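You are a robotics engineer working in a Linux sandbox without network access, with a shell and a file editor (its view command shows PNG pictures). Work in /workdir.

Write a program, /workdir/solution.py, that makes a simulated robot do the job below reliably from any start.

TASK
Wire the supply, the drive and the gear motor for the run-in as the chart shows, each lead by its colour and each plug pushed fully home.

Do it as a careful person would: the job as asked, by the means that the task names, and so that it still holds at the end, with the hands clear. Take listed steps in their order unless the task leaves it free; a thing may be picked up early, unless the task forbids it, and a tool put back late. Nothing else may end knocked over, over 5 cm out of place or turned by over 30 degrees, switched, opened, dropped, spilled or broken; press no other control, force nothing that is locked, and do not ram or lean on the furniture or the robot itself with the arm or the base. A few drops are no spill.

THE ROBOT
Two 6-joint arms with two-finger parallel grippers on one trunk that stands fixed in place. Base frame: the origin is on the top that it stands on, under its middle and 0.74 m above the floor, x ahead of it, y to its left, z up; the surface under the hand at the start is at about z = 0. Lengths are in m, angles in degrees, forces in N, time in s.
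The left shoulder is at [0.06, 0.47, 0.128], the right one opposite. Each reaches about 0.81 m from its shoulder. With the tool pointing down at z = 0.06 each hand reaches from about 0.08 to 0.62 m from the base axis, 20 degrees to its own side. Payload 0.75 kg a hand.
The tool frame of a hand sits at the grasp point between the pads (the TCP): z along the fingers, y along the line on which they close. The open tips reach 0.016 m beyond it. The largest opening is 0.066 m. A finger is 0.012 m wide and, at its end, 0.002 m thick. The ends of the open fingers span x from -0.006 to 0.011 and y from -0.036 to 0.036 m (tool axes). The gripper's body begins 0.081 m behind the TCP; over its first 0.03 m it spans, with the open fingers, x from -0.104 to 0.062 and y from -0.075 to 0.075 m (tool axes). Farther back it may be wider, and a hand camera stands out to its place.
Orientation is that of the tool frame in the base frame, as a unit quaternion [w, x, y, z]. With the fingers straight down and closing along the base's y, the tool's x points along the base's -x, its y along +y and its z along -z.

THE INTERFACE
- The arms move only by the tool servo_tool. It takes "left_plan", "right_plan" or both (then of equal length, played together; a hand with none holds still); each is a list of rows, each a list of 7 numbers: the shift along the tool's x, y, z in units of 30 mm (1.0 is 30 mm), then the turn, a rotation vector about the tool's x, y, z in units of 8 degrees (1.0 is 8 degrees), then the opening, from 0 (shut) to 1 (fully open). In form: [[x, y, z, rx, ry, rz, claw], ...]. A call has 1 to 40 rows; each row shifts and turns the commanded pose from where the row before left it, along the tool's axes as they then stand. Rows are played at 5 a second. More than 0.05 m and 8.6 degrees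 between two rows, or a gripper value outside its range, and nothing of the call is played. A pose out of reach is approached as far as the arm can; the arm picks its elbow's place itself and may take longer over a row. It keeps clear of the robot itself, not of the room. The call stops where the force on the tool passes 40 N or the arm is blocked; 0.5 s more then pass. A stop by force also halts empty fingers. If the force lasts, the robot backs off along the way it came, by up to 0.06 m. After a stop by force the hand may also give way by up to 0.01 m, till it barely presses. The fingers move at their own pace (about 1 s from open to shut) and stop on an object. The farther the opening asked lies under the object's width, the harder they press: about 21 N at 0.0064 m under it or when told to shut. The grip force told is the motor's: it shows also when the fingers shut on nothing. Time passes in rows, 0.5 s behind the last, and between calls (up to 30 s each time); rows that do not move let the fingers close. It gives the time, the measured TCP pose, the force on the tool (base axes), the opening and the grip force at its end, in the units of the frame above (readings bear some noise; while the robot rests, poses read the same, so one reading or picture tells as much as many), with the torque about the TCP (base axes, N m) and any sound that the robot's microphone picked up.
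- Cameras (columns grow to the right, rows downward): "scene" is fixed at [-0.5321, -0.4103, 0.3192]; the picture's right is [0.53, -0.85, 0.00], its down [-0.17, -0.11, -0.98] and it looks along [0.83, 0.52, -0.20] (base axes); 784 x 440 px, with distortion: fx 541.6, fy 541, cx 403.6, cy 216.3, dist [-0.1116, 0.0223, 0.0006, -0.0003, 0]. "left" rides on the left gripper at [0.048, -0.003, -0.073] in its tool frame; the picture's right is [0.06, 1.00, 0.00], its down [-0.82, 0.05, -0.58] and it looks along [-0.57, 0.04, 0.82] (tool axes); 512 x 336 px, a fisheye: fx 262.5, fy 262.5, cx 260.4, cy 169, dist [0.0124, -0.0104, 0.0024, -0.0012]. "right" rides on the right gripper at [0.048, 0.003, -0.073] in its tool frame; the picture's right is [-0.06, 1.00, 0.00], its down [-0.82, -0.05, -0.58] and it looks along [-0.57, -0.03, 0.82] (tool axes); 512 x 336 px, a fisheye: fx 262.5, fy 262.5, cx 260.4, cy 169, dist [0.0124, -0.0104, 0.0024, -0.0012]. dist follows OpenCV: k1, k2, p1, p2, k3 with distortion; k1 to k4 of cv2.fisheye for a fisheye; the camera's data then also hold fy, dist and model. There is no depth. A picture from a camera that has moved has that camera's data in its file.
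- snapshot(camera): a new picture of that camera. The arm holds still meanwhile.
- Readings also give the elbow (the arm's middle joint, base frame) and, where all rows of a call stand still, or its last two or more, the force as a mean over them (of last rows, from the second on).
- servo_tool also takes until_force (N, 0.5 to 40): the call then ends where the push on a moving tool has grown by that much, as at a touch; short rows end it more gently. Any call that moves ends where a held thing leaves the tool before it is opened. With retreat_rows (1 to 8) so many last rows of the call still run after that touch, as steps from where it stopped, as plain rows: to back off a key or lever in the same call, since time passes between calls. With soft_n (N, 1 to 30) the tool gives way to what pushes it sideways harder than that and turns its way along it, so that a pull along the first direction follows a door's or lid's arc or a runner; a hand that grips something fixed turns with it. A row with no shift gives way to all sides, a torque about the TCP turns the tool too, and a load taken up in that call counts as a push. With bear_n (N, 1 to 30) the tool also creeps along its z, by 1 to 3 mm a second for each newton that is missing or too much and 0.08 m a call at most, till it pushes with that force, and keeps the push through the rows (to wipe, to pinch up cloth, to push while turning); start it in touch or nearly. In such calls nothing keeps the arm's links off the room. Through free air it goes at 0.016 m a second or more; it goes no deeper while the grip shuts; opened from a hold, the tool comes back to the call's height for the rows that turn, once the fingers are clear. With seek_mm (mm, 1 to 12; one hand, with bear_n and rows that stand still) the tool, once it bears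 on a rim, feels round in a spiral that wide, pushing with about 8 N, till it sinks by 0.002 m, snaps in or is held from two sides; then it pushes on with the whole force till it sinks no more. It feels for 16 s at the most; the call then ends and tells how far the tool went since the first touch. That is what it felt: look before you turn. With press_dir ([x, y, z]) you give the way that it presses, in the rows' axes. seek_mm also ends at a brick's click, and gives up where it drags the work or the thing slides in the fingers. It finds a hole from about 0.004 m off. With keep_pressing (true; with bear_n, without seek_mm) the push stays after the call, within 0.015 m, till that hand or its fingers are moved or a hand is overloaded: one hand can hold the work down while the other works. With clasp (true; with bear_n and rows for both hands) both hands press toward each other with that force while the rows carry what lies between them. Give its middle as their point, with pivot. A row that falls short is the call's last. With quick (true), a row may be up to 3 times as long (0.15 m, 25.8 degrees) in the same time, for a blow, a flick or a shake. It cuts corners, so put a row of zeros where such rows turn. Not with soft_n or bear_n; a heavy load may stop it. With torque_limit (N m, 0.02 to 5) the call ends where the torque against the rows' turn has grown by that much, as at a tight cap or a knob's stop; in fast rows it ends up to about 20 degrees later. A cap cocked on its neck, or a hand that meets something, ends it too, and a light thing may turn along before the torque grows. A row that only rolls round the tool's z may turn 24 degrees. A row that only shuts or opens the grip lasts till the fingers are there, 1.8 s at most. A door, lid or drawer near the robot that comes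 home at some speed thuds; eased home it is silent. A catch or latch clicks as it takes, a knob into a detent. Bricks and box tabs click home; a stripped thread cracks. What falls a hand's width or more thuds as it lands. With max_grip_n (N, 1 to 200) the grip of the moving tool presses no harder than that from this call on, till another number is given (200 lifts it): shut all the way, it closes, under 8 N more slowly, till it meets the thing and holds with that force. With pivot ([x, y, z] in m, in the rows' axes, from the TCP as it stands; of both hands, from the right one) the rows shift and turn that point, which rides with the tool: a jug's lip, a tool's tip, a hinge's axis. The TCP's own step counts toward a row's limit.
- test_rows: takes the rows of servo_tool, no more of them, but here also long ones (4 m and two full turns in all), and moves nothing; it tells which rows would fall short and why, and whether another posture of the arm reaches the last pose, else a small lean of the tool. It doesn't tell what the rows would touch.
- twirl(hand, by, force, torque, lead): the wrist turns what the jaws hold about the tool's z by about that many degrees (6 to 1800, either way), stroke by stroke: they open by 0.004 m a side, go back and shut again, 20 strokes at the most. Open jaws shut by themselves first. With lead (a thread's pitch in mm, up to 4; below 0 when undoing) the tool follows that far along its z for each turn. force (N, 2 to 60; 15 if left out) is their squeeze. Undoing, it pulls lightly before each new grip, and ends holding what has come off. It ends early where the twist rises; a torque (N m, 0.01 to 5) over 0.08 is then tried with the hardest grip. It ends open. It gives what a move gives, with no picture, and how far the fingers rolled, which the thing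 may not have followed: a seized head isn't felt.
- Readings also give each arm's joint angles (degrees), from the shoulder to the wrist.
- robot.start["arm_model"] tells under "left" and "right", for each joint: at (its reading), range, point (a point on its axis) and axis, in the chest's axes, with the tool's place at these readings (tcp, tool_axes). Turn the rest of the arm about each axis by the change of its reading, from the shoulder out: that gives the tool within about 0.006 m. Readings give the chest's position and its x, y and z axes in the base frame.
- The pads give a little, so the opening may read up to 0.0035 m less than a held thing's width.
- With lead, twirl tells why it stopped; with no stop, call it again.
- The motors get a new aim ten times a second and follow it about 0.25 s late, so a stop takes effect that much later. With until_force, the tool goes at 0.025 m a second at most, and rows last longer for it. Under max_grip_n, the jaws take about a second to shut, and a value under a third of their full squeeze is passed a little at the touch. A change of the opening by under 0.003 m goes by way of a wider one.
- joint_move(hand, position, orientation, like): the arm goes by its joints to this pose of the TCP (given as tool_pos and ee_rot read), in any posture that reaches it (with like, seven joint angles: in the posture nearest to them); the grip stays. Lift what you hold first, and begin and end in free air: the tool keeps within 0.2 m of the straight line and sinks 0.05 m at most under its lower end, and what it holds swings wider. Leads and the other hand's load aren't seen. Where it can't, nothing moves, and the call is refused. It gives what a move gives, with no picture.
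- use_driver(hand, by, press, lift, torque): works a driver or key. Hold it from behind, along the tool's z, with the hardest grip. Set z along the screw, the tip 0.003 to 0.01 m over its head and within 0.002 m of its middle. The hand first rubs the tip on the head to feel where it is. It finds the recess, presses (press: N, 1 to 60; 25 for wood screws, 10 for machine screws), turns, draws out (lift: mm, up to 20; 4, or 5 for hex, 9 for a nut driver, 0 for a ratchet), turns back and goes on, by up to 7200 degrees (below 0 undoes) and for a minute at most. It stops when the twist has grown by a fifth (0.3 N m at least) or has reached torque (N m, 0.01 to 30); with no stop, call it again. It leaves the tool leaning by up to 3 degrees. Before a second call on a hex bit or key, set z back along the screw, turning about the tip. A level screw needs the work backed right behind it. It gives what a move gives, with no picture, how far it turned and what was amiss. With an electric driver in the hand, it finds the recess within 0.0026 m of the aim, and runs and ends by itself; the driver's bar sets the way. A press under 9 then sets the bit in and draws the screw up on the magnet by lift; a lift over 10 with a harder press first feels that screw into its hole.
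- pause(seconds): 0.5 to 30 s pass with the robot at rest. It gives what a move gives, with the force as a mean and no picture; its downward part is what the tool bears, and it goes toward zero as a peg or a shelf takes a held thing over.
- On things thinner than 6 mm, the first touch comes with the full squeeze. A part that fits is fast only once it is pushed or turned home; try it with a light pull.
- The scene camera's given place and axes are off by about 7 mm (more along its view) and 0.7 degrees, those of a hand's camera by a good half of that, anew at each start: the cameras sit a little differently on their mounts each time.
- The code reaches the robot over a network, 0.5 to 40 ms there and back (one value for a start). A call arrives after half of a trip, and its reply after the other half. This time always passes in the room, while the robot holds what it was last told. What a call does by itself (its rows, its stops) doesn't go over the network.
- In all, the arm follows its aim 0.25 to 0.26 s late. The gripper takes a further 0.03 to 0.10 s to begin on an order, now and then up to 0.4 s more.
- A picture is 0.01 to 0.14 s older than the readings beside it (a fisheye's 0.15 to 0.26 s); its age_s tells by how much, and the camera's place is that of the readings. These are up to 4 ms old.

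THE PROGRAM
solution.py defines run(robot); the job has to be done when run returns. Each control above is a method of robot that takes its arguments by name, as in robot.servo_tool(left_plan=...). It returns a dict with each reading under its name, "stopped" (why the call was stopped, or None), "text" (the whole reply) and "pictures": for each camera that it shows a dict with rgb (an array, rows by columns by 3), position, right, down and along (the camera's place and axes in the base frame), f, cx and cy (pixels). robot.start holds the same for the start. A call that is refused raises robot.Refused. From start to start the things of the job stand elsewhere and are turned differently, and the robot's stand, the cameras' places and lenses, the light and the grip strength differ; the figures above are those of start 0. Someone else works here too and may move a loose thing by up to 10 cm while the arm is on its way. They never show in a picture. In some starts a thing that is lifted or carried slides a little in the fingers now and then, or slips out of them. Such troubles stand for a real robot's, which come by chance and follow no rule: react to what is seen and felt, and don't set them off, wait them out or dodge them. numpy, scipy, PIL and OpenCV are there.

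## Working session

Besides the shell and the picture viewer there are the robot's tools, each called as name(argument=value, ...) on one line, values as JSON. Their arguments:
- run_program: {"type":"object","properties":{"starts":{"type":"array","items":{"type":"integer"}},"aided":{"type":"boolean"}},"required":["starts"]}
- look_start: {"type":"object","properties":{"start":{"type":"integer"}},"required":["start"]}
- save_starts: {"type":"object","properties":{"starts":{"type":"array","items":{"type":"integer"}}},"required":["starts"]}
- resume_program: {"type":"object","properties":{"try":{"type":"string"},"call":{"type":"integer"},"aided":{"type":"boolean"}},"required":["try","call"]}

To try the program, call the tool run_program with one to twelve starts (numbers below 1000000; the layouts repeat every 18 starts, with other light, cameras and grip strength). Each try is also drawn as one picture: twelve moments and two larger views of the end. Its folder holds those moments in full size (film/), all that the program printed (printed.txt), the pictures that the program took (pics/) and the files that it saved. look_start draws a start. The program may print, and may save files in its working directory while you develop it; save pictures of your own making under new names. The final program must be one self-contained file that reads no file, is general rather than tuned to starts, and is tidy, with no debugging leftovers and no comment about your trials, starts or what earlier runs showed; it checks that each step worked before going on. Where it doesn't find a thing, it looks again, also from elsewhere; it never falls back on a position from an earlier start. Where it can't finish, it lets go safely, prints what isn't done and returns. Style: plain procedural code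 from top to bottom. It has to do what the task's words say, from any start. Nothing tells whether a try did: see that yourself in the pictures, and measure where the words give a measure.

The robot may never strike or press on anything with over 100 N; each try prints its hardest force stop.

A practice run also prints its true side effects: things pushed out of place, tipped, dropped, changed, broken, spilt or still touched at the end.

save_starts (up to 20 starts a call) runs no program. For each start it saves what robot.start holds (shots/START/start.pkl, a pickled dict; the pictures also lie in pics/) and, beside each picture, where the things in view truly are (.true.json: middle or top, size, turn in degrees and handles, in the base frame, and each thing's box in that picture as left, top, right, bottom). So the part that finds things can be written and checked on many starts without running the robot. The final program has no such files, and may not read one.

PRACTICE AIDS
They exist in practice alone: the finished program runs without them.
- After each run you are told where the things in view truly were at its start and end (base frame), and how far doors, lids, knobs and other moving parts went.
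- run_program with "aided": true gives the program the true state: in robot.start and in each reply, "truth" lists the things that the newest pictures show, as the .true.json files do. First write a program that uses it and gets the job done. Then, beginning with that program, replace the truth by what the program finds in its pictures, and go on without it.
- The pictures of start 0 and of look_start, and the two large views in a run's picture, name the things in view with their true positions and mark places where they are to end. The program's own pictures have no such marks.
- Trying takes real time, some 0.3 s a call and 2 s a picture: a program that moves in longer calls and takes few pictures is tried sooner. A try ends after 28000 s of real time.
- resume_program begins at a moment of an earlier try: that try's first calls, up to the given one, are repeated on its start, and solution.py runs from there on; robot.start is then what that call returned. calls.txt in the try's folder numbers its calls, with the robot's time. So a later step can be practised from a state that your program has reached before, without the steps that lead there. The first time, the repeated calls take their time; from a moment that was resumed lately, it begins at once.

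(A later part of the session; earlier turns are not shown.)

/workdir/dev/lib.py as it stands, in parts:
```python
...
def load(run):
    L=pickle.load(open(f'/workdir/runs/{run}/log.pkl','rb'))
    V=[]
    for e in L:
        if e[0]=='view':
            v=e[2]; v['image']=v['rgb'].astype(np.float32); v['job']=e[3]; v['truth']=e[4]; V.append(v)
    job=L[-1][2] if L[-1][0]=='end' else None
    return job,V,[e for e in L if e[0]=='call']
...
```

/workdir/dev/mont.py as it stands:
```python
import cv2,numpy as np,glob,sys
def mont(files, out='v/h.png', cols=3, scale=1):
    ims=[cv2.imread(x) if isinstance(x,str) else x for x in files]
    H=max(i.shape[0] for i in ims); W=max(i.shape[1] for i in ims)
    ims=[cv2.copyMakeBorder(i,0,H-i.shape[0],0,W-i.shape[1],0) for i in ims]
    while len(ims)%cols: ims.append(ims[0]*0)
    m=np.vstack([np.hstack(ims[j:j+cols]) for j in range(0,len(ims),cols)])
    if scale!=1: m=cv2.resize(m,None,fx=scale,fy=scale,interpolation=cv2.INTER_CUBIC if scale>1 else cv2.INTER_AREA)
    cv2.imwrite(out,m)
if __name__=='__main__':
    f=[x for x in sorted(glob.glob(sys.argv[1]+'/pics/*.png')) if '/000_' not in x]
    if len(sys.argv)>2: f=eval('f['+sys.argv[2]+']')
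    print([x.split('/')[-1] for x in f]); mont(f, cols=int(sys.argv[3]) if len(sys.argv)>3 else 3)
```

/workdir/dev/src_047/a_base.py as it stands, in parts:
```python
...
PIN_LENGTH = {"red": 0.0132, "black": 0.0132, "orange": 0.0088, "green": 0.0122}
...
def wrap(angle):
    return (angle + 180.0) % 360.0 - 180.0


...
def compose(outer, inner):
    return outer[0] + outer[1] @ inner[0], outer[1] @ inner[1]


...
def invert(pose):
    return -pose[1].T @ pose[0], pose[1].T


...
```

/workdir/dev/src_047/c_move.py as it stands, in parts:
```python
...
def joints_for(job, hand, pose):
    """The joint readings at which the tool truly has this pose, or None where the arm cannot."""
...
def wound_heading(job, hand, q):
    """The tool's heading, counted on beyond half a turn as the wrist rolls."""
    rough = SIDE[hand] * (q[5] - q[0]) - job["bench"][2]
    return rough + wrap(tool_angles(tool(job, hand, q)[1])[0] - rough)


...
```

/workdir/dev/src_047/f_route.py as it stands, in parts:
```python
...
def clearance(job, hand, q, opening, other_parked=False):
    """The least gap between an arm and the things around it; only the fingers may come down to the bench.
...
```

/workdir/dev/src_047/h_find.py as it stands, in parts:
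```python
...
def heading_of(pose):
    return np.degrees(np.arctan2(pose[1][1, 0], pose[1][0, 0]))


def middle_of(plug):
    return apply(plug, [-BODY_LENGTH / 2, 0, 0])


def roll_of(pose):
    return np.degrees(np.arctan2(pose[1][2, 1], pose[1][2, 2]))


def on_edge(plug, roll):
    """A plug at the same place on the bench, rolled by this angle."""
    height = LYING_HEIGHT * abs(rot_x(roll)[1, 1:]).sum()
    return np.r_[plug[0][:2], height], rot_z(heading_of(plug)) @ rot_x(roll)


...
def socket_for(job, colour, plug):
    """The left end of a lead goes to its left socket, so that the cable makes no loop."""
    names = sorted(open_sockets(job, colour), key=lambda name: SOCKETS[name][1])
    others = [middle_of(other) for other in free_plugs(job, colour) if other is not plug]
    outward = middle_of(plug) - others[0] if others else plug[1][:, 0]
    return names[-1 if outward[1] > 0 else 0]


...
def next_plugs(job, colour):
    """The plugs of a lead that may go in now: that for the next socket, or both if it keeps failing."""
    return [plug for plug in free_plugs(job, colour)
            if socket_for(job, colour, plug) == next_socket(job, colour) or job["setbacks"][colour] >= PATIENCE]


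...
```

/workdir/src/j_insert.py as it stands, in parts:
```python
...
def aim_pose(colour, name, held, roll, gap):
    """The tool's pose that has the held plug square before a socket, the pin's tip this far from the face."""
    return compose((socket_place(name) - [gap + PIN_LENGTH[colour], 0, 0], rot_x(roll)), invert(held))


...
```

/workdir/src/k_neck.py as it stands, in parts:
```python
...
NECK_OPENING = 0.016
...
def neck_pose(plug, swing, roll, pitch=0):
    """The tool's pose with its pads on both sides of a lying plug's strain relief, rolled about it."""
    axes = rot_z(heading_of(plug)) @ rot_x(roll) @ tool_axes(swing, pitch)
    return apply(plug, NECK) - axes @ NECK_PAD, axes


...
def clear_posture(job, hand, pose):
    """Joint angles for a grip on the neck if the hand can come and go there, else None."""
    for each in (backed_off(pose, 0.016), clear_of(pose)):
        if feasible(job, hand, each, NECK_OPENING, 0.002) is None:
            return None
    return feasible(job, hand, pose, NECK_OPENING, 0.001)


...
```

```bash
cd /workdir; cat src/a_base.py; cat dev/lib.py; cat dev/hook.py; cat dev/build.sh
```

```text
"""Wire the supply, the drive and the gear motor with the four coloured leads.

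The program finds the row of sockets, reads the chart, calibrates both arms on the sockets and maps the leads.  Then it
takes one plug after another to its socket, pushes until it snaps, and checks by sight that it is home.  All that it
knows is kept in one dict, the job.

Lengths are in metres and angles in degrees.  The bench frame has its origin on the bench under the middle of the
drive's face, x into the faces, y to the left along them and z up.  A pose is a pair (position, rotation matrix).
"""
import functools
import itertools

import cv2
import numpy as np
from scipy import ndimage
from scipy.spatial.transform import Rotation

HANDS = ("left", "right")
SIDE = {"left": 1.0, "right": -1.0}
COLOURS = ("red", "black", "orange", "green")

# The three faces stand in one plane; each socket is a coloured disc at this place along it.
SOCKETS = {
    "24 V": ("red", 0.299), "12 V": ("red", 0.249), "0 V": ("black", 0.199),
    "+": ("red", 0.081), "-": ("black", 0.029), "MOTOR": ("orange", -0.027), "ENCODER": ("green", -0.083),
    "motor POWER": ("orange", -0.211), "motor ENCODER": ("green", -0.269),
}
SOCKET_HEIGHT = 0.048
DISC_RADIUS = 0.0135

# Each lead joins the two sockets of its colour.  The drive takes 24 V unless the chart shows otherwise.
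WIRING = {"red": ("24 V", "+"), "black": ("0 V", "-"), "orange": ("MOTOR", "motor POWER"),
          "green": ("ENCODER", "motor ENCODER")}

# A plug's frame has its origin at the front of its body and x toward the pin.  The green one is square, the rest round.
PIN_LENGTH = {"red": 0.0132, "black": 0.0132, "orange": 0.0088, "green": 0.0122}
BODY_LENGTH = 0.0297
RELIEF_LENGTH = 0.011
LYING_HEIGHT = 0.0075
CABLE_RADIUS = 0.0023
CABLE_LENGTH = 0.31

# The arm: shoulder, elbow offset, link lengths and joint ranges.
SHOULDER = np.array([0.06, 0.47, 0.1283])
ELBOW = np.array([0.05956, 0.0, 0.3])
FOREARM = 0.3
HAND_LENGTH = 0.2
JOINT_LOW = np.array([-172.0, -100.0, 20.0, -120.0, 12.0, -172.5])
JOINT_HIGH = np.array([172.0, 67.0, 174.0, 120.0, 122.0, 172.5])
FULL_OPENING = 0.066


# ---------------------------------------------------------------- geometry

def unit(v):
    v = np.asarray(v, float)
    return v / (np.linalg.norm(v, axis=-1, keepdims=True) + 1e-12)


def wrap(angle):
    return (angle + 180.0) % 360.0 - 180.0


def ramp(value, zero, one):
    return np.clip((value - zero) / (one - zero), 0.0, 1.0)


def rot_x(angle):
    c, s = np.cos(np.radians(angle)), np.sin(np.radians(angle))
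    return np.array([[1, 0, 0], [0, c, -s], [0, s, c]])


def rot_y(angle):
    c, s = np.cos(np.radians(angle)), np.sin(np.radians(angle))
    return np.array([[c, 0, s], [0, 1, 0], [-s, 0, c]])


def rot_z(angle):
    c, s = np.cos(np.radians(angle)), np.sin(np.radians(angle))
    return np.array([[c, -s, 0], [s, c, 0], [0, 0, 1]])


def turn(vector):
    return cv2.Rodrigues(np.radians(np.asarray(vector, float)))[0]


def turn_of(matrix):
    return Rotation.from_matrix(matrix).as_rotvec(degrees=True)


def rolled(pose, angle):
    return pose[0], pose[1] @ rot_x(angle)


def compose(outer, inner):
    return outer[0] + outer[1] @ inner[0], outer[1] @ inner[1]


def moved(pose, shift):
    return pose[0] + shift, pose[1]


def invert(pose):
    return -pose[1].T @ pose[0], pose[1].T


def apply(pose, points):
    return np.asarray(points, float) @ pose[1].T + pose[0]


def tool_axes(heading, pitch=0.0, roll=0.0):
    """Fingers down with the camera looking toward the heading; pitch leans the fingertips that way."""
    return rot_z(heading) @ rot_y(-pitch) @ rot_x(roll) @ rot_y(180)


def tool_angles(axes):
    heading, pitch, roll = Rotation.from_matrix(axes @ rot_y(180)).as_euler("ZYX", degrees=True)
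    return np.array([heading, -pitch, roll])


def least_squares(residual, start, centre, spread, rounds=4):
    """Robust Gauss-Newton fit of residuals (in standard deviations) with a normal prior on the parameters."""
    x = np.array(start, float)
    for done in range(rounds):
        error = residual(x)
        slope = np.array([(residual(x + step) - error) / 1e-3 for step in np.diag(spread) * 1e-3]).T
        scale = max(2.0, 2.0 * np.median(abs(error))) if len(error) else 1.0
        weighted = slope / (1.0 + (error / scale) ** 2)[:, None] if done else slope
        x -= spread * np.linalg.solve(weighted.T @ slope + np.eye(len(x)), weighted.T @ error + (x - centre) / spread)
    return x


# ---------------------------------------------------------------- kinematics

def other_hand(hand):
    return "right" if hand == "left" else "left"


def shoulder(hand):
    return SHOULDER * [1, SIDE[hand], 1]


def arm_chain(hand, q):
    """Elbow, wrist and tool pose at these joint angles."""
    upper = rot_z(-SIDE[hand] * q[0]) @ rot_y(q[1])
    fore = upper @ rot_y(q[2] - 90)
    axes = fore @ rot_x(-SIDE[hand] * q[3]) @ rot_y(q[4]) @ rot_x(-SIDE[hand] * q[5]) @ rot_y(90)
    elbow = shoulder(hand) + upper @ ELBOW
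    wrist = elbow + FOREARM * fore[:, 0]
    return elbow, wrist, (wrist + HAND_LENGTH * axes[:, 2], axes)


def forward(hand, q):
    return arm_chain(hand, q)[2]


def inverse(hand, pose):
    """Joint angles (elbow up) for a tool pose, or None beyond the arm's length."""
    to_wrist = pose[0] - HAND_LENGTH * pose[1][:, 2] - shoulder(hand)
    out, span, upper = np.hypot(*to_wrist[:2]), np.linalg.norm(to_wrist), np.linalg.norm(ELBOW)
    if not 0.05 < span < upper + FOREARM - 1e-4:
        return None
    swing = np.degrees(np.arctan2(to_wrist[1], to_wrist[0]))
    rise = np.arctan2(to_wrist[2], out) + np.arccos((upper ** 2 + span ** 2 - FOREARM ** 2) / (2 * upper * span))
    lean = 90 - np.degrees(rise + np.arctan2(ELBOW[0], ELBOW[2]))
    droop = np.degrees(np.arctan2(upper * np.sin(rise) - to_wrist[2], out - upper * np.cos(rise)))
    m = (rot_z(swing) @ rot_y(droop)).T @ pose[1] @ rot_y(-90)
    twist, bend, roll = np.degrees([np.arctan2(m[1, 0], -m[2, 0]), np.arccos(np.clip(m[0, 0], -1, 1)),
                                    np.arctan2(m[0, 1], m[0, 2])])
    return np.array([-SIDE[hand] * swing, lean, droop - lean + 90, -SIDE[hand] * twist, bend, -SIDE[hand] * roll])


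def jacobian(hand, q):
    """Shift (m) and turn (degrees) of the tool for a degree of each joint."""
    p, axes = forward(hand, q)
    poses = [forward(hand, q + step) for step in np.eye(6) * 1e-3]
    return np.array([np.r_[a - p, turn_of(b @ axes.T)] for a, b in poses]).T / 1e-3


# ---------------------------------------------------------------- pictures

def given_camera(picture):
    u, _, vt = np.linalg.svd(np.array([picture["right"], picture["down"], picture["along"]]).T)
    return np.array(picture["position"], float), u @ vt


def lens(picture, slope):
    """Distance from the picture's middle, in focal lengths, of a ray this many radians off the axis."""
    k = picture["dist"]
    if picture["model"] == "fisheye":
        return slope * np.polyval([k[3], k[2], k[1], k[0], 1.0], slope ** 2)
    r = np.tan(np.minimum(slope, 1.0))
    return r * np.polyval([k[4], k[1], k[0], 1.0], r ** 2)


def project(picture, points):
    """Pixels of points given in the camera's frame."""
    across = np.hypot(points[..., 0], points[..., 1]) + 1e-12
    scale = lens(picture, np.arctan2(across, points[..., 2])) / across
    return points[..., :2] * scale[..., None] * [picture["f"], picture["fy"]] + [picture["cx"], picture["cy"]]


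def rays(picture, pixels):
    flat = (np.asarray(pixels, float) - [picture["cx"], picture["cy"]]) / [picture["f"], picture["fy"]]
    slopes = np.linspace(0, 1.5 if picture["model"] == "fisheye" else 1.0, 600)
    slope = np.interp(np.linalg.norm(flat, axis=-1), lens(picture, slopes), slopes)[..., None]
    return np.concatenate([unit(flat) * np.sin(slope), np.cos(slope)], axis=-1)


def on_level(picture, camera, pixels, height):
    ray = rays(picture, pixels) @ camera[1].T
    return camera[0] + ray * ((height - camera[0][2]) / np.minimum(ray[..., 2:], -1e-3))


def sample(image, pixels):
    if image.ndim == 3:
        return np.stack([sample(image[..., k], pixels) for k in range(image.shape[2])], axis=-1)
    return ndimage.map_coordinates(image, [pixels[..., 1], pixels[..., 0]], output=float, order=1, mode="nearest")


def inside(picture, pixels, margin):
    rows, columns = picture["rgb"].shape[:2]
    return np.all((pixels >= margin) & (pixels <= [columns - 1 - margin, rows - 1 - margin]), axis=-1)


def likeness(rgb, colour):
    """How much (0 to 1) each colour value looks like the named colour."""
    r, g, b = np.moveaxis(np.asarray(rgb, np.float32), -1, 0)
    hue = (g - b) / (np.maximum(r - np.minimum(g, b), 0) + 5)
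    if colour == "red":
        return ramp((r - np.maximum(g, b)) / (r + 10), 0.2, 0.42) * ramp(hue, 0.24, 0.14)
    if colour == "orange":
        return ramp((r - b) / (r + 10), 0.3, 0.5) * ramp(hue, 0.15, 0.25) * ramp(hue, 0.62, 0.52)
    if colour == "green":
        return ramp((g - r) / (g + 10), 0.22, 0.38) * ramp((g - b) / (g + 10), 0.04, 0.18)
    if colour == "blue":
        return ramp((b - r) / (b + 10), 0.17, 0.3) * ramp((b - g) / (b + 10), 0.0, 0.1)
    return ramp(np.maximum(np.maximum(r, g), b), 70, 40)
import sys,pickle,time,glob,json
sys.path.insert(0,'/workdir/dev')
from mont import mont
exec(''.join(open(f).read() for f in sorted(glob.glob('/workdir/src/*.py'))))
note=print
np.set_printoptions(precision=3,suppress=True,linewidth=200)
def load(run):
    L=pickle.load(open(f'/workdir/runs/{run}/log.pkl','rb'))
    V=[]
    for e in L:
        if e[0]=='view':
            v=e[2]; v['image']=v['rgb'].astype(np.float32); v['job']=e[3]; v['truth']=e[4]; V.append(v)
    job=L[-1][2] if L[-1][0]=='end' else None
    return job,V,[e for e in L if e[0]=='call']
def crop(v,c,w,h=None,size=500,gain=1.0):
    h=h or w; S=size/(2*w); o=np.array(c,float)-[w,h]
    im=cv2.warpAffine(np.clip(v['rgb'][...,::-1]*float(gain),0,255).astype(np.uint8),np.array([[S,0,-o[0]*S],[0,S,-o[1]*S]]),(size,int(size*h/w)),flags=cv2.INTER_CUBIC)
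    def dots(P,col,r=1):
        for p in np.atleast_2d(P): cv2.circle(im,tuple(np.round((p-o)*S).astype(int).tolist()),r,col,-1)
    return im,dots
def label(im,t): cv2.putText(im,str(t),(5,20),0,0.6,(0,255,255),2); return im
def recal(job,V):
    """redo the start-up calibration on logged views"""
    job['bench']=job['rough bench'].copy(); job['views']=[]
    for h in HANDS: job[h]['errors']=np.zeros(18); job[h]['fingers']=None
    assume_bench(job,job['rough bench'])
    for h in HANDS:
        vs=[]
        for v in V:
            if v['hand']!=h: continue
            known=sum(len(w['discs']) for w in vs)>=6
            v['open']=finger_distance(job,v); v['discs']=disc_edges(v,camera_of(job,v),16 if known else 45); vs.append(v); job['views'].append(v)
            if 2<len(vs)<9: job[h]['fingers']=finger_edges(job,vs)
            if len(vs)<9: calibrate(job)
        for v in vs: v['open']=finger_distance(job,v); v['discs']=disc_edges(v,camera_of(job,v),6)
        calibrate(job)
def wobbled(job,v,s=0.3):
    if not v['discs']: return np.zeros(6)
    return least_squares(lambda w: disc_misses(v,camera_of(job,dict(v,q=v['q']+w)),v['discs'])/0.4+job[v['hand']]['errors'][17]/0.4,np.zeros(6),np.zeros(6),np.full(6,s))
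def aims(job0,C,hand):
    """commanded joint angles after each call, from a known command"""
    pose=forward(hand,job0[hand]['aim']); out=[]; job={h:{} for h in HANDS}
    for c in C:
        if c[2]=='servo_tool' and hand+'_plan' in c[3]:
            for r in c[3][hand+'_plan']: pose=compose(pose,(np.array(r[:3])*0.03,turn(np.array(r[3:6])*8)))
            take_reading(job,c[4]); out.append((c[1],inverse(hand,pose),job[hand]['q'].copy(),c[4]))
    return out
TOT={'red':0.054,'black':0.054,'orange':0.050,'green':0.053}
def draw_map(job,spots=False,S=1.5):
    im=np.full(MAP_GRID.shape[:2]+(3,),235.)
    BG={'red':(0,0,220),'black':(0,0,0),'orange':(0,140,255),'green':(0,160,0)}
    for c in COLOURS: a=job['map'][c][...,None]; im=im*(1-a)+a*BG[c]
    im=cv2.resize(im[::-1,::-1].astype(np.uint8),None,fx=S,fy=S); H,W=im.shape[:2]
    P=lambda p:(int(W-1-(p[1]-MAP_GRID[0,0,1])/MAP_CELL*S),int(H-1-(p[0]-MAP_GRID[0,0,0])/MAP_CELL*S))
    for b in BOXES: cv2.rectangle(im,P(b[0]),P(b[1]),(150,150,150))
    for c in COLOURS:
        for p,s in job['lying'][c]: cv2.arrowedLine(im,P(middle_of(p)),P(apply(p,[0.02,0,0])),(255,0,255),1,tipLength=0.3); cv2.putText(im,'%s%d'%(c[0],s*100),P(apply(p,[0.02,0,0])),0,0.4,(255,0,0))
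        if spots:
            for p,s in cable_spots(job,c): cv2.line(im,P(apply(p,[0,.005,0])),P(apply(p,[0,-.005,0])),(255,200,0))
    return im

def show_held(pose):
    pose = compose((np.zeros(3), tool_axes(0)), pose)
    return (pose[0] * 1000).round(1), Rotation.from_matrix(pose[1]).as_euler('ZYX', degrees=True).round(1)
def show_grip(g):
    return g['hand'], g['colour'], g['socket'], 'cable' if g['cable'] else 'body', g['spot'][0][:2].round(3), round(heading_of(g['spot'])), 's/p/r', g['swing'], g['pitch'], g['roll'], 'open %.3f cost %.1f' % (g['opening'], g['cost'])
def at_truth(job,v,t,half=0.035,size=360,gain=1.2):
    p=apply(invert(camera_of(job,v)),apply(invert(bench_pose(job['bench'])),t['centre']))
    return crop(v,project(v,p),half/np.linalg.norm(p)*v['f'],size=size,gain=gain)


# ---- dev only
import pickle, time, traceback
np.set_printoptions(precision=4, suppress=True, linewidth=200)
LOG = []
LAST = {}
CAP = 600
class Proxy:
    def __init__(s, robot):
        s.r = robot; s.start = robot.start; s.Refused = robot.Refused; s.n = 0
    def __getattr__(s, name):
        f = getattr(s.r, name)
        def call(**kw):
            s.n += 1
            if s.n > CAP: raise RuntimeError('dev cap on calls')
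            r = f(**kw)
            if r.get('truth'): LAST['truth'] = r['truth']
            if 'time' in r: LAST['time'] = r['time']
            if name != 'snapshot':
                LAST['reply'] = r
                if name != 'test_rows': LAST['moved'] = s.n
                LOG.append(('call', s.n, name, kw, {k: v for k, v in r.items() if k not in ('pictures', 'truth')}))
                odd = [k for k in r if 'reach' in k or 'sound' in k or 'hear' in k or 'leant' in k]
                if r.get('stopped') or odd: say('   !! call', s.n + LAST.get('n0', 0), r.get('stopped'), [(k, r[k]) for k in odd])
            LAST['n'] = s.n
            return r
        return call
_look = look
import copy
NOTES = []
def say(*a): NOTES.append(' '.join(str(x) for x in a))
def note(*a): say('[%s]' % (LAST.get('n', 0) + LAST.get('n0', 0)), *a)
def show_held(pose):
    pose = compose((np.zeros(3), tool_axes(0)), pose)
    return (pose[0] * 1000).round(1), Rotation.from_matrix(pose[1]).as_euler('ZYX', degrees=True).round(1)
def show_grip(g):
    return g['hand'], g['colour'], g['socket'], 'cable' if g['cable'] else 'body', g['spot'][0][:2].round(3), round(heading_of(g['spot'])), 's/p/r', g['swing'], g['pitch'], g['roll'], 'open %.3f cost %.1f' % (g['opening'], g['cost'])
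def state(job, full=False):
    st = {k: copy.deepcopy(v) for k, v in job.items() if k not in ('robot', 'views', 'map', *HANDS)}
    st['views'] = []
    if full: st['map'] = {c: m.astype(np.float32) for c, m in job['map'].items()}
    for h in HANDS: st[h] = {k: (bool(v) if k == 'fingers' else copy.deepcopy(v)) for k, v in job[h].items()}
    return st
def look(job, hand):
    LAST['truth'] = None
    v = _look(job, hand)
    v['n'] = LAST['n']
    LOG.append(('view', LAST['n'], v, state(job), LAST['truth']))
    LAST['job'] = job
    return v
def checkpoint(job, **extra):
    st = state(job, True); st.update(extra)
    n = LAST.get('moved', 0) + LAST.get('n0', 0)
    pickle.dump(st, open('check%d.pkl' % n, 'wb')); say('checkpoint', n)
def restore(robot, run, n):
    job = pickle.load(open('/workdir/runs/%s/check%d.pkl' % (run, n), 'rb')); job['robot'] = robot; job.setdefault('last roll', 0); job.setdefault('doubted', False); job.setdefault('balked', []); job.setdefault('neck grips', 0); LAST['n0'] = n
    take_reading(job, robot.start)
    return job
def dump():
    open('notes.txt', 'w').write('\n'.join(NOTES) + '\n')
    out = [(e[0], e[1], {k: x for k, x in e[2].items() if k not in ('image', 'open')}, *e[3:]) if e[0] == 'view' else e for e in LOG]
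    if 'job' in LAST: out.append(('end', LAST['n'], state(LAST['job'])))
    pickle.dump(out, open('log.pkl', 'wb'))
_run = run
def run(robot):
    t = time.process_time()
    try:
        _run(Proxy(robot))
    except Exception:
        print(traceback.format_exc()[-1500:])
    finally:
        dump(); print('cpu %.0f s, robot time %s, calls %s' % (time.process_time() - t, LAST.get('time'), LAST.get('n')))
#!/bin/bash
# usage: build.sh [experiment.py ...]   (dev build with logging hook)
cd /workdir; cat src/*.py "$@" dev/hook.py > solution.py; python3 -c "import ast;ast.parse(open('solution.py').read())" && wc -l solution.py
```

```bash
cd /workdir; cat > /tmp/d4.py <<'EOF'
import sys,re; sys.path.insert(0,'/workdir/dev')
from lib import *
for run,n in (('047_start70',290),('047_start70',320),('046_start50',110),('046_start50',337)):
    job=pickle.load(open('runs/%s/check%d.pkl'%(run,n),'rb')); plug=next_plugs(job,'green')[0]
    hand='right'; colour='green'; name=socket_for(job,colour,plug)
    print(run,n,middle_of(plug),round(heading_of(plug)),round(roll_of(plug)),name,job['plugged'],job['working'])
    for (swing,pitch),roll in itertools.product(((180,-15),(180,0),(0,0),(0,15),(0,30)),(30,-30,44,-44,55,-55)):
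        askew,pose=wrap(2*(roll-roll_of(plug)))/2,neck_pose(plug,swing,roll,pitch)
        q=joints_for(job,hand,pose)
        if q is None: print('  ',swing,pitch,roll,'no q'); continue
        ok=clear_posture(job,hand,pose) is not None
        held=compose(invert(pose),(plug[0],on_edge(plug,roll-askew)[1]))
        res=[]
        for gap in (-PIN_LENGTH[colour],0.018):
            home=aim_pose(colour,name,held,0,gap); qh=joints_for(job,hand,home)
            res.append(None if qh is None else (qh.round().astype(int).tolist(),round(1000*clearance(job,hand,qh,0.024)),round(wound_heading(job,hand,qh)-wound_heading(job,hand,q))))
        print('  ',swing,pitch,roll,'askew',round(askew),'take',ok,round(1000*clearance(job,hand,q,NECK_OPENING)),res)
EOF
python3 /tmp/d4.py; grep -n "def joints_for" -A12 src/c_move.py; grep -n "def wound_heading" -A10 src/*.py; grep -n "def on_edge" -A8 src/*.py;  grep -n "def roll_of" -A8 src/*.py
```

```text
047_start70 290 [-0.218 -0.175  0.007] 87 -90 ENCODER ['24 V', '+', '0 V', '-', 'motor POWER', 'MOTOR', 'motor ENCODER'] right
   180 -15 30 askew -60 take False -27 [([80, 44, 77, -26, 117, -106], -8, 293), ([84, 43, 78, -23, 117, -103], 17, 293)]
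   180 -15 -30 askew 60 take False -20 [None, None]
   180 -15 44 askew -46 take False -40 [([80, 35, 85, -23, 104, -102], -8, 294), ([83, 34, 87, -20, 105, -99], 22, 294)]
   180 -15 -44 askew 46 take False -34 [None, None]
   180 -15 55 askew -35 take False -44 [([79, 28, 93, -21, 93, -100], -2, 294), ([83, 27, 94, -19, 94, -96], 24, 294)]
   180 -15 -55 askew 35 take False -39 [None, None]
   180 0 30 askew -60 take False -2 [None, None]
   180 0 -30 askew 60 take True 10 [([45, 2, 153, 120, 46, 116], -26, -447), None]
   180 0 44 askew -46 take False -13 [([74, 38, 79, -12, 109, -105], -12, 273), ([77, 36, 82, -9, 109, -101], 3, 273)]
   180 0 -44 askew 46 take False -6 [([51, -4, 146, 92, 28, 150], 4, -447), ([57, -7, 150, 99, 24, 148], 13, -447)]
   180 0 55 askew -35 take False -11 [([72, 30, 87, -10, 98, -105], -3, 273), ([76, 29, 90, -8, 98, -102], 11, 273)]
   180 0 -55 askew 35 take False -12 [([55, -5, 140, 52, 26, -168], 12, -87), ([62, -7, 143, 51, 22, -161], 18, -87)]
   0 0 30 askew -60 take True 25 [None, None]
   0 0 -30 askew 60 take True 40 [([44, 3, 152, 118, 46, -63], -26, -87), None]
   0 0 44 askew -46 take True 13 [([73, 38, 79, -12, 110, 75], -12, -87), ([76, 37, 81, -10, 109, 78], 0, -87)]
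   0 0 -44 askew 46 take True 13 [([50, -3, 145, 90, 29, -30], 4, -87), ([56, -6, 149, 97, 25, -32], 4, -87)]
   0 0 55 askew -35 take False -11 [([72, 30, 87, -10, 98, 74], -3, -87), ([75, 29, 89, -8, 98, 78], 7, -87)]
   0 0 -55 askew 35 take False -11 [([54, -4, 139, 52, 26, 11], 11, -87), ([60, -7, 142, 51, 23, 17], 23, -87)]
   0 15 30 askew -60 take False -1 [([80, 44, 76, -26, 117, 73], -16, -67), ([83, 44, 78, -23, 118, 76], -6, -67)]
   0 15 -30 askew 60 take True 15 [None, None]
   0 15 44 askew -46 take False -2 [([79, 35, 85, -23, 104, 77], -12, -66), ([83, 34, 86, -21, 105, 80], 15, -66)]
   0 15 -44 askew 46 take True 6 [None, None]
   0 15 55 askew -35 take False -12 [([78, 28, 92, -21, 93, 80], -3, -66), ([82, 27, 94, -19, 94, 83], 17, -66)]
   0 15 -55 askew 35 take False -12 [None, None]
   0 30 30 askew -60 take False -29 [([85, 41, 84, -36, 111, 74], -5, -45), ([89, 41, 85, -33, 112, 77], 8, -45)]
   0 30 -30 askew 60 take False -9 [None, None]
   0 30 44 askew -46 take False -28 [([85, 33, 92, -34, 99, 81], -5, -43), ([89, 33, 92, -31, 101, 84], 25, -43)]
   0 30 -44 askew 46 take False -15 [None, ([87, -5, 153, -116, 33, -151], 40, 228)]
   0 30 55 askew -35 take False -27 [([85, 27, 99, -33, 90, 87], -1, -44), ([89, 26, 99, -30, 91, 90], 26, -44)]
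   0 30 -55 askew 35 take False -18 [([79, -5, 146, -89, 25, 171], 28, -131), ([87, -5, 147, -84, 30, 172], 38, -131)]
047_start70 320 [-0.258 -0.085  0.007] 119 -90 ENCODER ['24 V', '+', '0 V', '-', 'motor POWER', 'MOTOR', 'motor ENCODER'] right
   180 -15 30 askew -60 take True 36 [([80, 44, 77, -26, 117, -106], -8, 261), ([84, 43, 78, -23, 117, -103], 17, 261)]
   180 -15 -30 askew 60 take True 36 [None, None]
   180 -15 44 askew -46 take True 9 [([80, 35, 85, -23, 104, -102], -8, 262), ([83, 34, 87, -20, 105, -99], 22, 262)]
   180 -15 -44 askew 46 take True 9 [None, None]
   180 -15 55 askew -35 take False -13 [([79, 28, 93, -21, 93, -100], -2, 262), ([83, 27, 94, -19, 94, -96], 24, 262)]
   180 -15 -55 askew 35 take False -13 [None, None]
   180 0 30 askew -60 take True 36 [None, None]
   180 0 -30 askew 60 take True 40 [([45, 2, 153, 120, 46, 116], -26, -479), None]
   180 0 44 askew -46 take True 13 [([74, 38, 79, -12, 109, -105], -12, 241), ([77, 36, 82, -9, 109, -101], 3, 241)]
   180 0 -44 askew 46 take True 13 [([51, -4, 146, 92, 28, 150], 4, -479), ([57, -7, 150, 99, 24, 148], 13, -479)]
   180 0 55 askew -35 take False -11 [([72, 30, 87, -10, 98, -105], -3, 241), ([76, 29, 90, -8, 98, -102], 11, 241)]
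   180 0 -55 askew 35 take False -11 [([55, -5, 140, 52, 26, -168], 12, -119), ([62, -7, 143, 51, 22, -161], 18, -119)]
   0 0 30 askew -60 take True 10 [None, None]
   0 0 -30 askew 60 take True 40 [([44, 3, 152, 118, 46, -63], -26, -119), None]
   0 0 44 askew -46 take False -3 [([73, 38, 79, -12, 110, 75], -12, -119), ([76, 37, 81, -10, 109, 78], 0, -119)]
   0 0 -44 askew 46 take True 13 [([50, -3, 145, 90, 29, -30], 4, -119), ([56, -6, 149, 97, 25, -32], 4, -119)]
   0 0 55 askew -35 take False -12 [([72, 30, 87, -10, 98, 74], -3, -119), ([75, 29, 89, -8, 98, 78], 7, -119)]
   0 0 -55 askew 35 take False -11 [([54, -4, 139, 52, 26, 11], 11, -119), ([60, -7, 142, 51, 23, 17], 23, -119)]
   0 15 30 askew -60 take True 37 [([80, 44, 76, -26, 117, 73], -16, -99), ([83, 44, 78, -23, 118, 76], -6, -99)]
   0 15 -30 askew 60 take True 37 [None, None]
   0 15 44 askew -46 take True 10 [([79, 35, 85, -23, 104, 77], -12, -98), ([83, 34, 86, -21, 105, 80], 15, -98)]
   0 15 -44 askew 46 take True 10 [None, None]
   0 15 55 askew -35 take False -12 [([78, 28, 92, -21, 93, 80], -3, -98), ([82, 27, 94, -19, 94, 83], 17, -98)]
   0 15 -55 askew 35 take False -12 [None, None]
   0 30 30 askew -60 take True 24 [([85, 41, 84, -36, 111, 74], -5, -77), ([89, 41, 85, -33, 112, 77], 8, -77)]
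   0 30 -30 askew 60 take True 24 [None, None]
   0 30 44 askew -46 take True 3 [([85, 33, 92, -34, 99, 81], -5, -75), ([89, 33, 92, -31, 101, 84], 25, -75)]
   0 30 -44 askew 46 take True 3 [None, ([87, -5, 153, -116, 33, -151], 40, 196)]
   0 30 55 askew -35 take False -18 [([85, 27, 99, -33, 90, 87], -1, -76), ([89, 26, 99, -30, 91, 90], 26, -76)]
   0 30 -55 askew 35 take False -18 [([79, -5, 146, -89, 25, 171], 28, -163), ([87, -5, 147, -84, 30, 172], 38, -163)]
046_start50 110 [-0.114  0.001  0.009] 78 77 ENCODER ['motor ENCODER'] right
   180 -15 30 askew -47 take False 1 [([82, 45, 67, -24, 111, -106], 4, 300), ([85, 44, 68, -21, 112, -102], 6, 300)]
   180 -15 -30 askew 73 take False -18 [None, None]
   180 -15 44 askew -33 take False -11 [([81, 35, 79, -21, 96, -101], 17, 300), ([85, 34, 80, -19, 96, -98], 23, 300)]
   180 -15 -44 askew 59 take False -36 [None, None]
   180 -15 55 askew -22 take False -33 [([81, 28, 88, -20, 83, -98], 25, 300), ([84, 27, 90, -18, 84, -95], 35, 300)]
   180 -15 -55 askew 48 take False -45 [None, None]
   180 0 30 askew -47 take False -7 [([76, 48, 59, -13, 117, -106], -10, 282), ([79, 47, 62, -10, 117, -102], 3, 282)]
   180 0 -30 askew 73 take False -33 [None, None]
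   180 0 44 askew -33 take False -20 [([75, 38, 73, -9, 101, -105], 5, 282), ([79, 36, 75, -8, 100, -102], 13, 282)]
   180 0 -44 askew 59 take False -52 [None, None]
   180 0 55 askew -22 take False -41 [([74, 30, 83, -7, 88, -106], 14, 282), ([78, 28, 85, -6, 87, -102], 20, 282)]
   180 0 -55 askew 48 take False -56 [([59, 3, 139, 102, 23, 143], 0, -438), ([65, 1, 142, 112, 19, 138], 10, -438)]
   0 0 30 askew -47 take False -8 [([76, 49, 59, -13, 118, 73], -1, -78), ([79, 47, 62, -11, 117, 77], -1, -78)]
   0 0 -30 askew 73 take False -35 [None, None]
   0 0 44 askew -33 take False -21 [([75, 38, 72, -10, 101, 74], 8, -78), ([78, 36, 75, -8, 101, 78], 18, -78)]
   0 0 -44 askew 59 take False -56 [None, None]
   0 0 55 askew -22 take False -41 [([73, 30, 83, -7, 88, 74], 8, -78), ([77, 29, 85, -6, 88, 77], 29, -78)]
   0 0 -55 askew 48 take False -57 [([58, 3, 139, 101, 23, -36], 0, -78), ([64, 1, 142, 110, 20, -41], 0, -78)]
   0 15 30 askew -47 take False -1 [([81, 46, 66, -24, 112, 74], 11, -60), ([85, 45, 67, -22, 112, 77], 15, -60)]
   0 15 -30 askew 73 take False -23 [None, None]
   0 15 44 askew -33 take False -15 [([81, 35, 78, -21, 96, 78], 26, -60), ([84, 35, 79, -20, 97, 81], 35, -60)]
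   0 15 -44 askew 59 take False -35 [None, None]
   0 15 55 askew -22 take False -35 [([80, 28, 88, -20, 84, 81], 26, -60), ([84, 27, 89, -19, 84, 85], 47, -60)]
   0 15 -55 askew 48 take False -50 [None, None]
   0 30 30 askew -47 take True 10 [([87, 43, 74, -35, 105, 76], 23, -39), ([90, 42, 75, -33, 107, 79], 6, -39)]
   0 30 -30 askew 73 take False -16 [None, None]
   0 30 44 askew -33 take False -10 [([86, 34, 85, -33, 92, 84], 28, -39), ([90, 34, 85, -31, 93, 87], 24, -39)]
   0 30 -44 askew 59 take False -33 [None, None]
   0 30 55 askew -22 take False -33 [([86, 27, 93, -33, 81, 90], 28, -41), ([90, 27, 93, -31, 82, 93], 41, -41)]
   0 30 -55 askew 48 take False -46 [None, ([90, 4, 143, -116, 33, -152], 35, 233)]
046_start50 337 [-0.221 -0.122  0.007] 27 -90 ENCODER ['motor ENCODER', '0 V', '-', '24 V', '+', 'motor POWER', 'MOTOR'] right
   180 -15 30 no q
   180 -15 -30 askew 60 take True 25 [None, None]
   180 -15 44 no q
   180 -15 -44 askew 46 take True 4 [None, None]
   180 -15 55 no q
   180 -15 -55 askew 35 take False -14 [None, None]
   180 0 30 askew -60 take True 40 [None, None]
   180 0 -30 askew 60 take False -5 [None, None]
   180 0 44 no q
   180 0 -44 askew 46 take False -25 [([60, 2, 138, 94, 21, 152], 4, -387), ([66, 0, 141, 102, 17, 148], 13, -387)]
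   180 0 55 no q
   180 0 -55 askew 35 take False -29 [([63, 2, 131, 45, 21, -158], 12, -27), ([69, 0, 133, 42, 18, -150], 18, -27)]
   0 0 30 askew -60 take True 40 [None, None]
   0 0 -30 askew 60 take False -10 [None, None]
   0 0 44 no q
   0 0 -44 askew 46 take False -30 [([59, 3, 137, 93, 22, -28], 4, -27), ([65, 1, 140, 101, 18, -31], 4, -27)]
   0 0 55 no q
   0 0 -55 askew 35 take False -41 [([62, 3, 130, 45, 22, 21], 11, -27), ([67, 1, 133, 42, 18, 28], 23, -27)]
   0 15 30 no q
   0 15 -30 askew 60 take False 2 [None, None]
   0 15 44 no q
   0 15 -44 askew 46 take False -23 [None, None]
   0 15 55 no q
   0 15 -55 askew 35 take False -31 [None, None]
   0 30 30 no q
   0 30 -30 askew 60 take True 17 [None, None]
   0 30 44 no q
   0 30 -44 askew 46 take False 3 [([83, 4, 142, -119, 28, -155], 26, 288), ([90, 3, 142, -111, 31, -158], 40, 288)]
   0 30 55 no q
   0 30 -55 askew 35 take False -18 [([84, 3, 135, -84, 26, 165], 28, -71), ([90, 3, 136, -80, 30, 167], 38, -71)]
32:def joints_for(job, hand, pose):
33-    """The joint readings at which the tool truly has this pose, or None where the arm cannot."""
34-    q = inverse(hand, compose(invert(job[hand]["footing"]), pose))
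35-    if q is None:
36-        return None
37-    q = q - job[hand]["errors"][:6]
38-    return q if np.all(q > JOINT_LOW) and np.all(q < JOINT_HIGH) else None
39-
40-
41-def friction_band(hand, q):
42-    """How far each joint's command leads it at rest under its load, and how much more it takes to move it."""
43-    out = np.hypot(*(arm_chain(hand, q)[1] - shoulder(hand))[:2])
44-    sag = np.array([0.0, 0.25 - 3.2 * out, -0.45, -0.1, 0.0, 0.0])
src/c_move.py:93:def wound_heading(job, hand, q):
src/c_move.py-94-    """The tool's heading, counted on beyond half a turn as the wrist rolls."""
src/c_move.py-95-    rough = SIDE[hand] * (q[5] - q[0]) - job["bench"][2]
src/c_move.py-96-    return rough + wrap(tool_angles(tool(job, hand, q)[1])[0] - rough)
src/c_move.py-97-
src/c_move.py-98-
src/c_move.py-99-def joint_path(start, goal):
src/c_move.py-100-    return list(np.linspace(start, goal, int(abs(goal - start).max() / 3) + 2)[1:])
src/c_move.py-101-
src/c_move.py-102-
src/c_move.py-103-def straight_path(job, hand, start, goal, step=0.02):
src/h_find.py:75:def on_edge(plug, roll):
src/h_find.py-76-    """A plug at the same place on the bench, rolled by this angle."""
src/h_find.py-77-    height = LYING_HEIGHT * abs(rot_x(roll)[1, 1:]).sum()
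src/h_find.py-78-    return np.r_[plug[0][:2], height], rot_z(heading_of(plug)) @ rot_x(roll)
src/h_find.py-79-
src/h_find.py-80-
src/h_find.py-81-def on_its_side(plug):
src/h_find.py-82-    return abs(roll_of(plug)) > 30
src/h_find.py-83-
src/h_find.py:71:def roll_of(pose):
src/h_find.py-72-    return np.degrees(np.arctan2(pose[1][2, 1], pose[1][2, 2]))
src/h_find.py-73-
src/h_find.py-74-
src/h_find.py-75-def on_edge(plug, roll):
src/h_find.py-76-    """A plug at the same place on the bench, rolled by this angle."""
src/h_find.py-77-    height = LYING_HEIGHT * abs(rot_x(roll)[1, 1:]).sum()
src/h_find.py-78-    return np.r_[plug[0][:2], height], rot_z(heading_of(plug)) @ rot_x(roll)
src/h_find.py-79-
```

```bash
cd /workdir; cat > /tmp/d4.py <<'EOF'
import sys,re; sys.path.insert(0,'/workdir/dev')
from lib import *
for run,n in (('047_start70',290),('046_start50',337)):
    job=pickle.load(open('runs/%s/check%d.pkl'%(run,n),'rb')); plug=next_plugs(job,'green')[0]
    hand='right'; colour='green'; name=socket_for(job,colour,plug)
    print(run,n,middle_of(plug),round(heading_of(plug)),round(roll_of(plug)),name)
    for swing,pitch,roll in itertools.product((0,),(-16,-12,-8,-4,0,4),(-44,-48)):
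        askew,pose=wrap(2*(roll-roll_of(plug)))/2,neck_pose(plug,swing,roll,pitch)
        q=joints_for(job,hand,pose)
        ok=clear_posture(job,hand,pose) is not None
        held=compose(invert(pose),(plug[0],on_edge(plug,roll-askew)[1]))
        res=[]
        for gap in (-PIN_LENGTH[colour],0.018):
            home=aim_pose(colour,name,held,0,gap); qh=joints_for(job,hand,home)
            res.append(None if qh is None else (qh.round().astype(int).tolist(),round(1000*clearance(job,hand,qh,0.024))))
        print('  ',swing,pitch,roll,'askew',round(askew),'take',ok,q is not None and round(1000*clearance(job,hand,q,NECK_OPENING)),res)
EOF
python3 /tmp/d4.py; cat dev/fake.py | head -60; grep -c ROLL runs/04[2367]_*/notes.txt | grep -v ":0"; for d in runs/047_*; do echo $d $(stat -c %y $d/notes.txt | cut -c12-19) $(grep -h "robot time" $d/printed.txt); done; ls -ld --time-style=full-iso dev/src_047
```

```text
047_start70 290 [-0.218 -0.175  0.007] 87 -90 ENCODER
   0 -16 -44 askew 46 take True 9 [([41, 5, 137, 72, 49, -21], -21), ([46, 2, 141, 76, 46, -21], -3)]
   0 -16 -48 askew 42 take False 1 [([43, 4, 135, 66, 48, -12], -21), ([47, 1, 139, 69, 44, -12], 4)]
   0 -12 -44 askew 46 take True 10 [([43, 2, 139, 76, 44, -22], -13), ([48, -1, 143, 80, 41, -23], -3)]
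   0 -12 -48 askew 42 take True 2 [([45, 2, 137, 68, 43, -13], -13), ([49, -1, 141, 71, 39, -12], 4)]
   0 -8 -44 askew 46 take True 11 [([45, 0, 141, 79, 39, -24], -6), ([50, -3, 145, 84, 36, -24], -2)]
   0 -8 -48 askew 42 take True 3 [([47, 0, 139, 71, 38, -13], -6), ([52, -4, 143, 74, 34, -13], 5)]
   0 -4 -44 askew 46 take True 12 [([47, -2, 143, 84, 34, -26], 1), ([53, -5, 147, 90, 31, -27], 0)]
   0 -4 -48 askew 42 take True 4 [([49, -2, 141, 74, 32, -14], 2), ([55, -5, 145, 77, 28, -13], 8)]
   0 0 -44 askew 46 take True 13 [([50, -3, 145, 90, 29, -30], 4), ([56, -6, 149, 97, 25, -32], 4)]
   0 0 -48 askew 42 take True 4 [([51, -4, 143, 77, 27, -16], 10), ([58, -7, 147, 81, 23, -15], 11)]
   0 4 -44 askew 46 take True 12 [([53, -5, 147, 99, 24, -36], 4), ([60, -8, 150, 108, 20, -40], 7)]
   0 4 -48 askew 42 take True 4 [([54, -5, 145, 83, 21, -18], 12), ([61, -8, 148, 87, 17, -18], 14)]
046_start50 337 [-0.221 -0.122  0.007] 27 -90 ENCODER
   0 -16 -44 askew 46 take False -50 [([50, 9, 129, 74, 42, -17], -21), ([55, 7, 133, 78, 39, -18], -3)]
   0 -16 -48 askew 42 take False -60 [([51, 9, 127, 66, 42, -8], -21), ([56, 6, 131, 70, 38, -8], 4)]
   0 -12 -44 askew 46 take False -50 [([52, 7, 132, 77, 37, -18], -13), ([57, 5, 135, 82, 34, -19], -3)]
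   0 -12 -48 askew 42 take False -60 [([53, 7, 129, 68, 36, -8], -13), ([58, 5, 133, 71, 33, -8], 4)]
   0 -8 -44 askew 46 take False -46 [([54, 6, 134, 81, 32, -20], -6), ([59, 3, 137, 86, 29, -22], -2)]
   0 -8 -48 askew 42 take False -54 [([55, 5, 131, 70, 31, -8], -6), ([60, 3, 135, 73, 27, -8], 5)]
   0 -4 -44 askew 46 take False -39 [([56, 4, 136, 86, 27, -23], 1), ([62, 2, 139, 92, 23, -25], 0)]
   0 -4 -48 askew 42 take False -45 [([57, 4, 133, 72, 26, -9], 2), ([63, 1, 136, 76, 22, -8], 8)]
   0 0 -44 askew 46 take False -30 [([59, 3, 137, 93, 22, -28], 4), ([65, 1, 140, 101, 18, -31], 4)]
   0 0 -48 askew 42 take False -34 [([60, 2, 135, 75, 20, -10], 10), ([66, 0, 138, 79, 16, -9], 11)]
   0 4 -44 askew 46 take False -22 [([62, 2, 139, 103, 16, -36], 4), ([68, 0, 142, 115, 13, -43], 7)]
   0 4 -48 askew 42 take False -29 [([63, 1, 136, 80, 14, -12], 12), None]
# kinematic dry run without the simulator: checks routes only
import sys,pickle,time,glob
exec(''.join(open(f).read() for f in sorted(glob.glob('/workdir/src/*.py'))))
np.set_printoptions(precision=3,suppress=True,linewidth=200)
class R: pass
for s in range(18):
    r=R(); r.start=pickle.load(open(f'/workdir/shots/{s}/start.pkl','rb')); job=new_job(r); job['bench']=find_bench(r.start['pictures']['scene']); t=time.time(); out=[]
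    for h in HANDS:
        pass
    def mv(h,g,m=0.015):
        p=None if g is None else route(job,h,job[h]['q'],g,0.066,m)
        out.append('nogoal' if g is None else None if p is None else len(p))
        if p: job[h]['q']=g
    for h in HANDS: mv(h,raised_posture(h,np.zeros(6),0.32))
    for h in HANDS:
        for k,(x,y,z,hd,p) in enumerate(CALIBRATION_POSES):
            m=0.045 if k<2 else 0.02; sd=own_side(job,h); g=nearest_posture(job,h,(x,sd*y,z),sd*hd,p,0.066,m); mv(h,g,m)
            if s==11 and g is not None: print(h,tool(job,h,g)[0],tool_angles(tool(job,h,g)[1]),g)
        mv(h,raised_posture(h,np.zeros(6),0.32))
    print(s,out,round(time.time()-t,1))
runs/046_start50/notes.txt:12
runs/047_start70/notes.txt:19
runs/047_start60 19:06:16 cpu 31 s, robot time 587.2, calls 340
runs/047_start61 19:04:47 cpu 30 s, robot time 541.6, calls 315
runs/047_start62 19:04:39 cpu 29 s, robot time 543.0, calls 324
runs/047_start63 19:05:47 cpu 30 s, robot time 573.7, calls 317
runs/047_start64 19:05:34 cpu 32 s, robot time 565.3, calls 334
runs/047_start65 19:16:25 cpu 73 s, robot time 1072.2, calls 486
runs/047_start66 19:08:49 cpu 36 s, robot time 615.6, calls 383
runs/047_start67 19:05:01 cpu 30 s, robot time 536.0, calls 309
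runs/047_start68 19:09:19 cpu 42 s, robot time 666.5, calls 376
runs/047_start69 19:08:05 cpu 34 s, robot time 627.6, calls 358
runs/047_start70 19:17:36 cpu 58 s, robot time 1027.7, calls 591
runs/047_start71 19:07:08 cpu 36 s, robot time 582.8, calls 349
drwxr-xr-x 2 agent agent 4096 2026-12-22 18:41:49.061970468 +0000 dev/src_047
```

```bash
cd /workdir; for f in $(grep -l ROLL runs/04[2367]_*/notes.txt); do echo == $f; grep -E "ROLL|GRIP.*green" $f | cut -c1-120 | head -24; done
```

```text
== runs/046_start50/notes.txt
[37] GRIP right green motor ENCODER body [-0.173 -0.199] -86 s/p/r 8 19 -5 open 0.033 cost 1.0
[79] GRIP right green None cable [-0.164 -0.062] 90 s/p/r 0 0 0 open 0.020 cost 4.2
[93] GRIP right green ENCODER body [-0.092  0.007] 95 s/p/r 0 19 0 open 0.024 cost 3.8
[95] GRIP right green None cable [-0.098 -0.052] 80 s/p/r 0 0 0 open 0.020 cost 4.3
[109] GRIP right green ENCODER body [-0.116  0.001] 80 s/p/r 0 19 0 open 0.024 cost 1.3
[113] GRIP right green None cable [-0.122 -0.038] 70 s/p/r 0 0 0 open 0.020 cost 3.6
[336] GRIP right green ENCODER body [-0.223 -0.122] 26 s/p/r 0 19 0 open 0.031 cost 0.0
[341] ROLL right [-0.222 -0.121] 27 -90 [27.  0. 33.] [-0.246 -0.117  0.019] [ 31.  -0. -11.]
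[356] ROLL right [-0.231 -0.11 ] 39 -63 [ 39.   0. -11.] [-0.242 -0.128  0.016] [39.  0. 44.]
[371] ROLL right [-0.237 -0.105] 46 33 [46.  0. 44.] [-0.252 -0.117  0.019] [ 46.   0. -11.]
[386] ROLL right [-0.235 -0.109] 39 -59 [ 39.   0. -11.] [-0.245 -0.128  0.016] [39.  0. 44.]
[398] ROLL right [-0.234 -0.109] 40 -58 [40.  0. 44.] [-0.251 -0.12   0.019] [ 40.   0. -11.]
[413] ROLL right [-0.235 -0.114] 38 -59 [ 38.   0. -11.] [-0.245 -0.132  0.016] [38. -0. 44.]
[425] ROLL right [-0.235 -0.114] 40 -58 [40.  0. 44.] [-0.259 -0.115  0.019] [ 44.   0. -11.]
[441] ROLL right [-0.245 -0.107] 48 -61 [-132.   -0.   33.] [-0.26  -0.129  0.018] [-132.    0.  -22.]
[459] ROLL right [-0.252 -0.108] 55 -90 [55.  0. 44.] [-0.28  -0.113  0.016] [ 59.  -0. -44.]
[474] ROLL right [-0.255 -0.101] 55 -90 [-125.   -0.   44.] [-0.257 -0.132  0.018] [-129.    0.  -22.]
[486] GRIP right green ENCODER body [-0.25  -0.107] 57 s/p/r 0 19 0 open 0.031 cost 0.0
[492] ROLL right [-0.247 -0.104] 54 -58 [-126.    0.  -11.] [-0.269 -0.121  0.016] [-126.   -0.   44.]
[508] ROLL right [-0.246 -0.107] 49 -63 [-131.   -0.   33.] [-0.259 -0.13   0.018] [-131.    0.  -22.]
[520] GRIP right green ENCODER body [-0.251 -0.107] 57 s/p/r 0 19 0 open 0.031 cost 0.0
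== runs/047_start70/notes.txt
[241] GRIP right green None cable [-0.134 -0.2  ] 150 s/p/r 0 0 0 open 0.020 cost 10.8
[255] GRIP right green motor ENCODER body [-0.197 -0.248] -46 s/p/r 0 19 0 open 0.031 cost 0.0
[257] GRIP right green motor ENCODER body [-0.197 -0.249] -47 s/p/r 180 -27 5 open 0.036 cost 3.3
[289] GRIP right green ENCODER body [-0.22  -0.177] 90 s/p/r 0 19 0 open 0.031 cost 0.0
[294] ROLL right [-0.218 -0.175] 88 -90 [88.  0. 44.] [-0.248 -0.094  0.016] [ 95.   0. -44.]
[309] ROLL right [-0.23 -0.07] 114 -90 [114.   0. -44.] [-0.226 -0.09   0.016] [118.   0.  44.]
[324] ROLL right [-0.258 -0.084] 119 -90 [119.  -0.  33.] [-0.255 -0.105  0.016] [119.  -0. -44.]
[339] ROLL right [-0.246 -0.077] 121 -90 [121.   0. -44.] [-0.241 -0.097  0.017] [125.  -0.  33.]
[354] ROLL right [-0.27  -0.093] 122 -90 [122.   0.  33.] [-0.266 -0.114  0.016] [122.   0. -44.]
[369] ROLL right [-0.258 -0.086] 124 -90 [124.   0. -44.] [-0.242 -0.099  0.017] [124.   0.  33.]
[384] ROLL right [-0.271 -0.095] 123 -90 [123.   0.  33.] [-0.267 -0.116  0.016] [123.   0. -44.]
[399] ROLL right [-0.262 -0.088] 125 -90 [125.   0. -44.] [-0.246 -0.101  0.017] [125.   0.  33.]
[414] ROLL right [-0.274 -0.095] 124 -90 [124.   0.  33.] [-0.26  -0.109  0.016] [120.   0. -44.]
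[429] ROLL right [-0.257 -0.08 ] 123 -90 [123.  -0. -44.] [-0.251 -0.099  0.017] [127.  -0.  33.]
[445] ROLL right [-0.281 -0.098] 128 -90 [128.   0.  33.] [-0.256 -0.102  0.016] [120.   0. -44.]
[460] ROLL right [-0.245 -0.074] 119 -90 [119.   0. -44.] [-0.241 -0.094  0.017] [123.   0.  33.]
[476] ROLL right [-0.271 -0.092] 123 -90 [123.   0.  33.] [-0.257 -0.106  0.016] [119.   0. -44.]
[491] ROLL right [-0.248 -0.078] 121 -90 [121.   0. -44.] [-0.244 -0.098  0.017] [124.  -0.  33.]
[506] ROLL right [-0.272 -0.095] 124 -90 [124.   0.  33.] [-0.258 -0.108  0.016] [120.   0. -44.]
[521] ROLL right [-0.247 -0.081] 121 -90 [121.   0. -44.] [-0.254 -0.107  0.017] [129.   0.  33.]
[536] ROLL right [-0.282 -0.104] 127 -90 [127.   0.  44.] [-0.267 -0.116  0.016] [123.  -0. -44.]
[547] ROLL right [-0.282 -0.103] 127 -90 [127.   0. -44.] [-0.264 -0.114  0.016] [127.   0.  44.]
[562] ROLL right [-0.296 -0.118] 132 -90 [132.  -0.  44.] [-0.253 -0.102  0.016] [117.   0. -44.]
```

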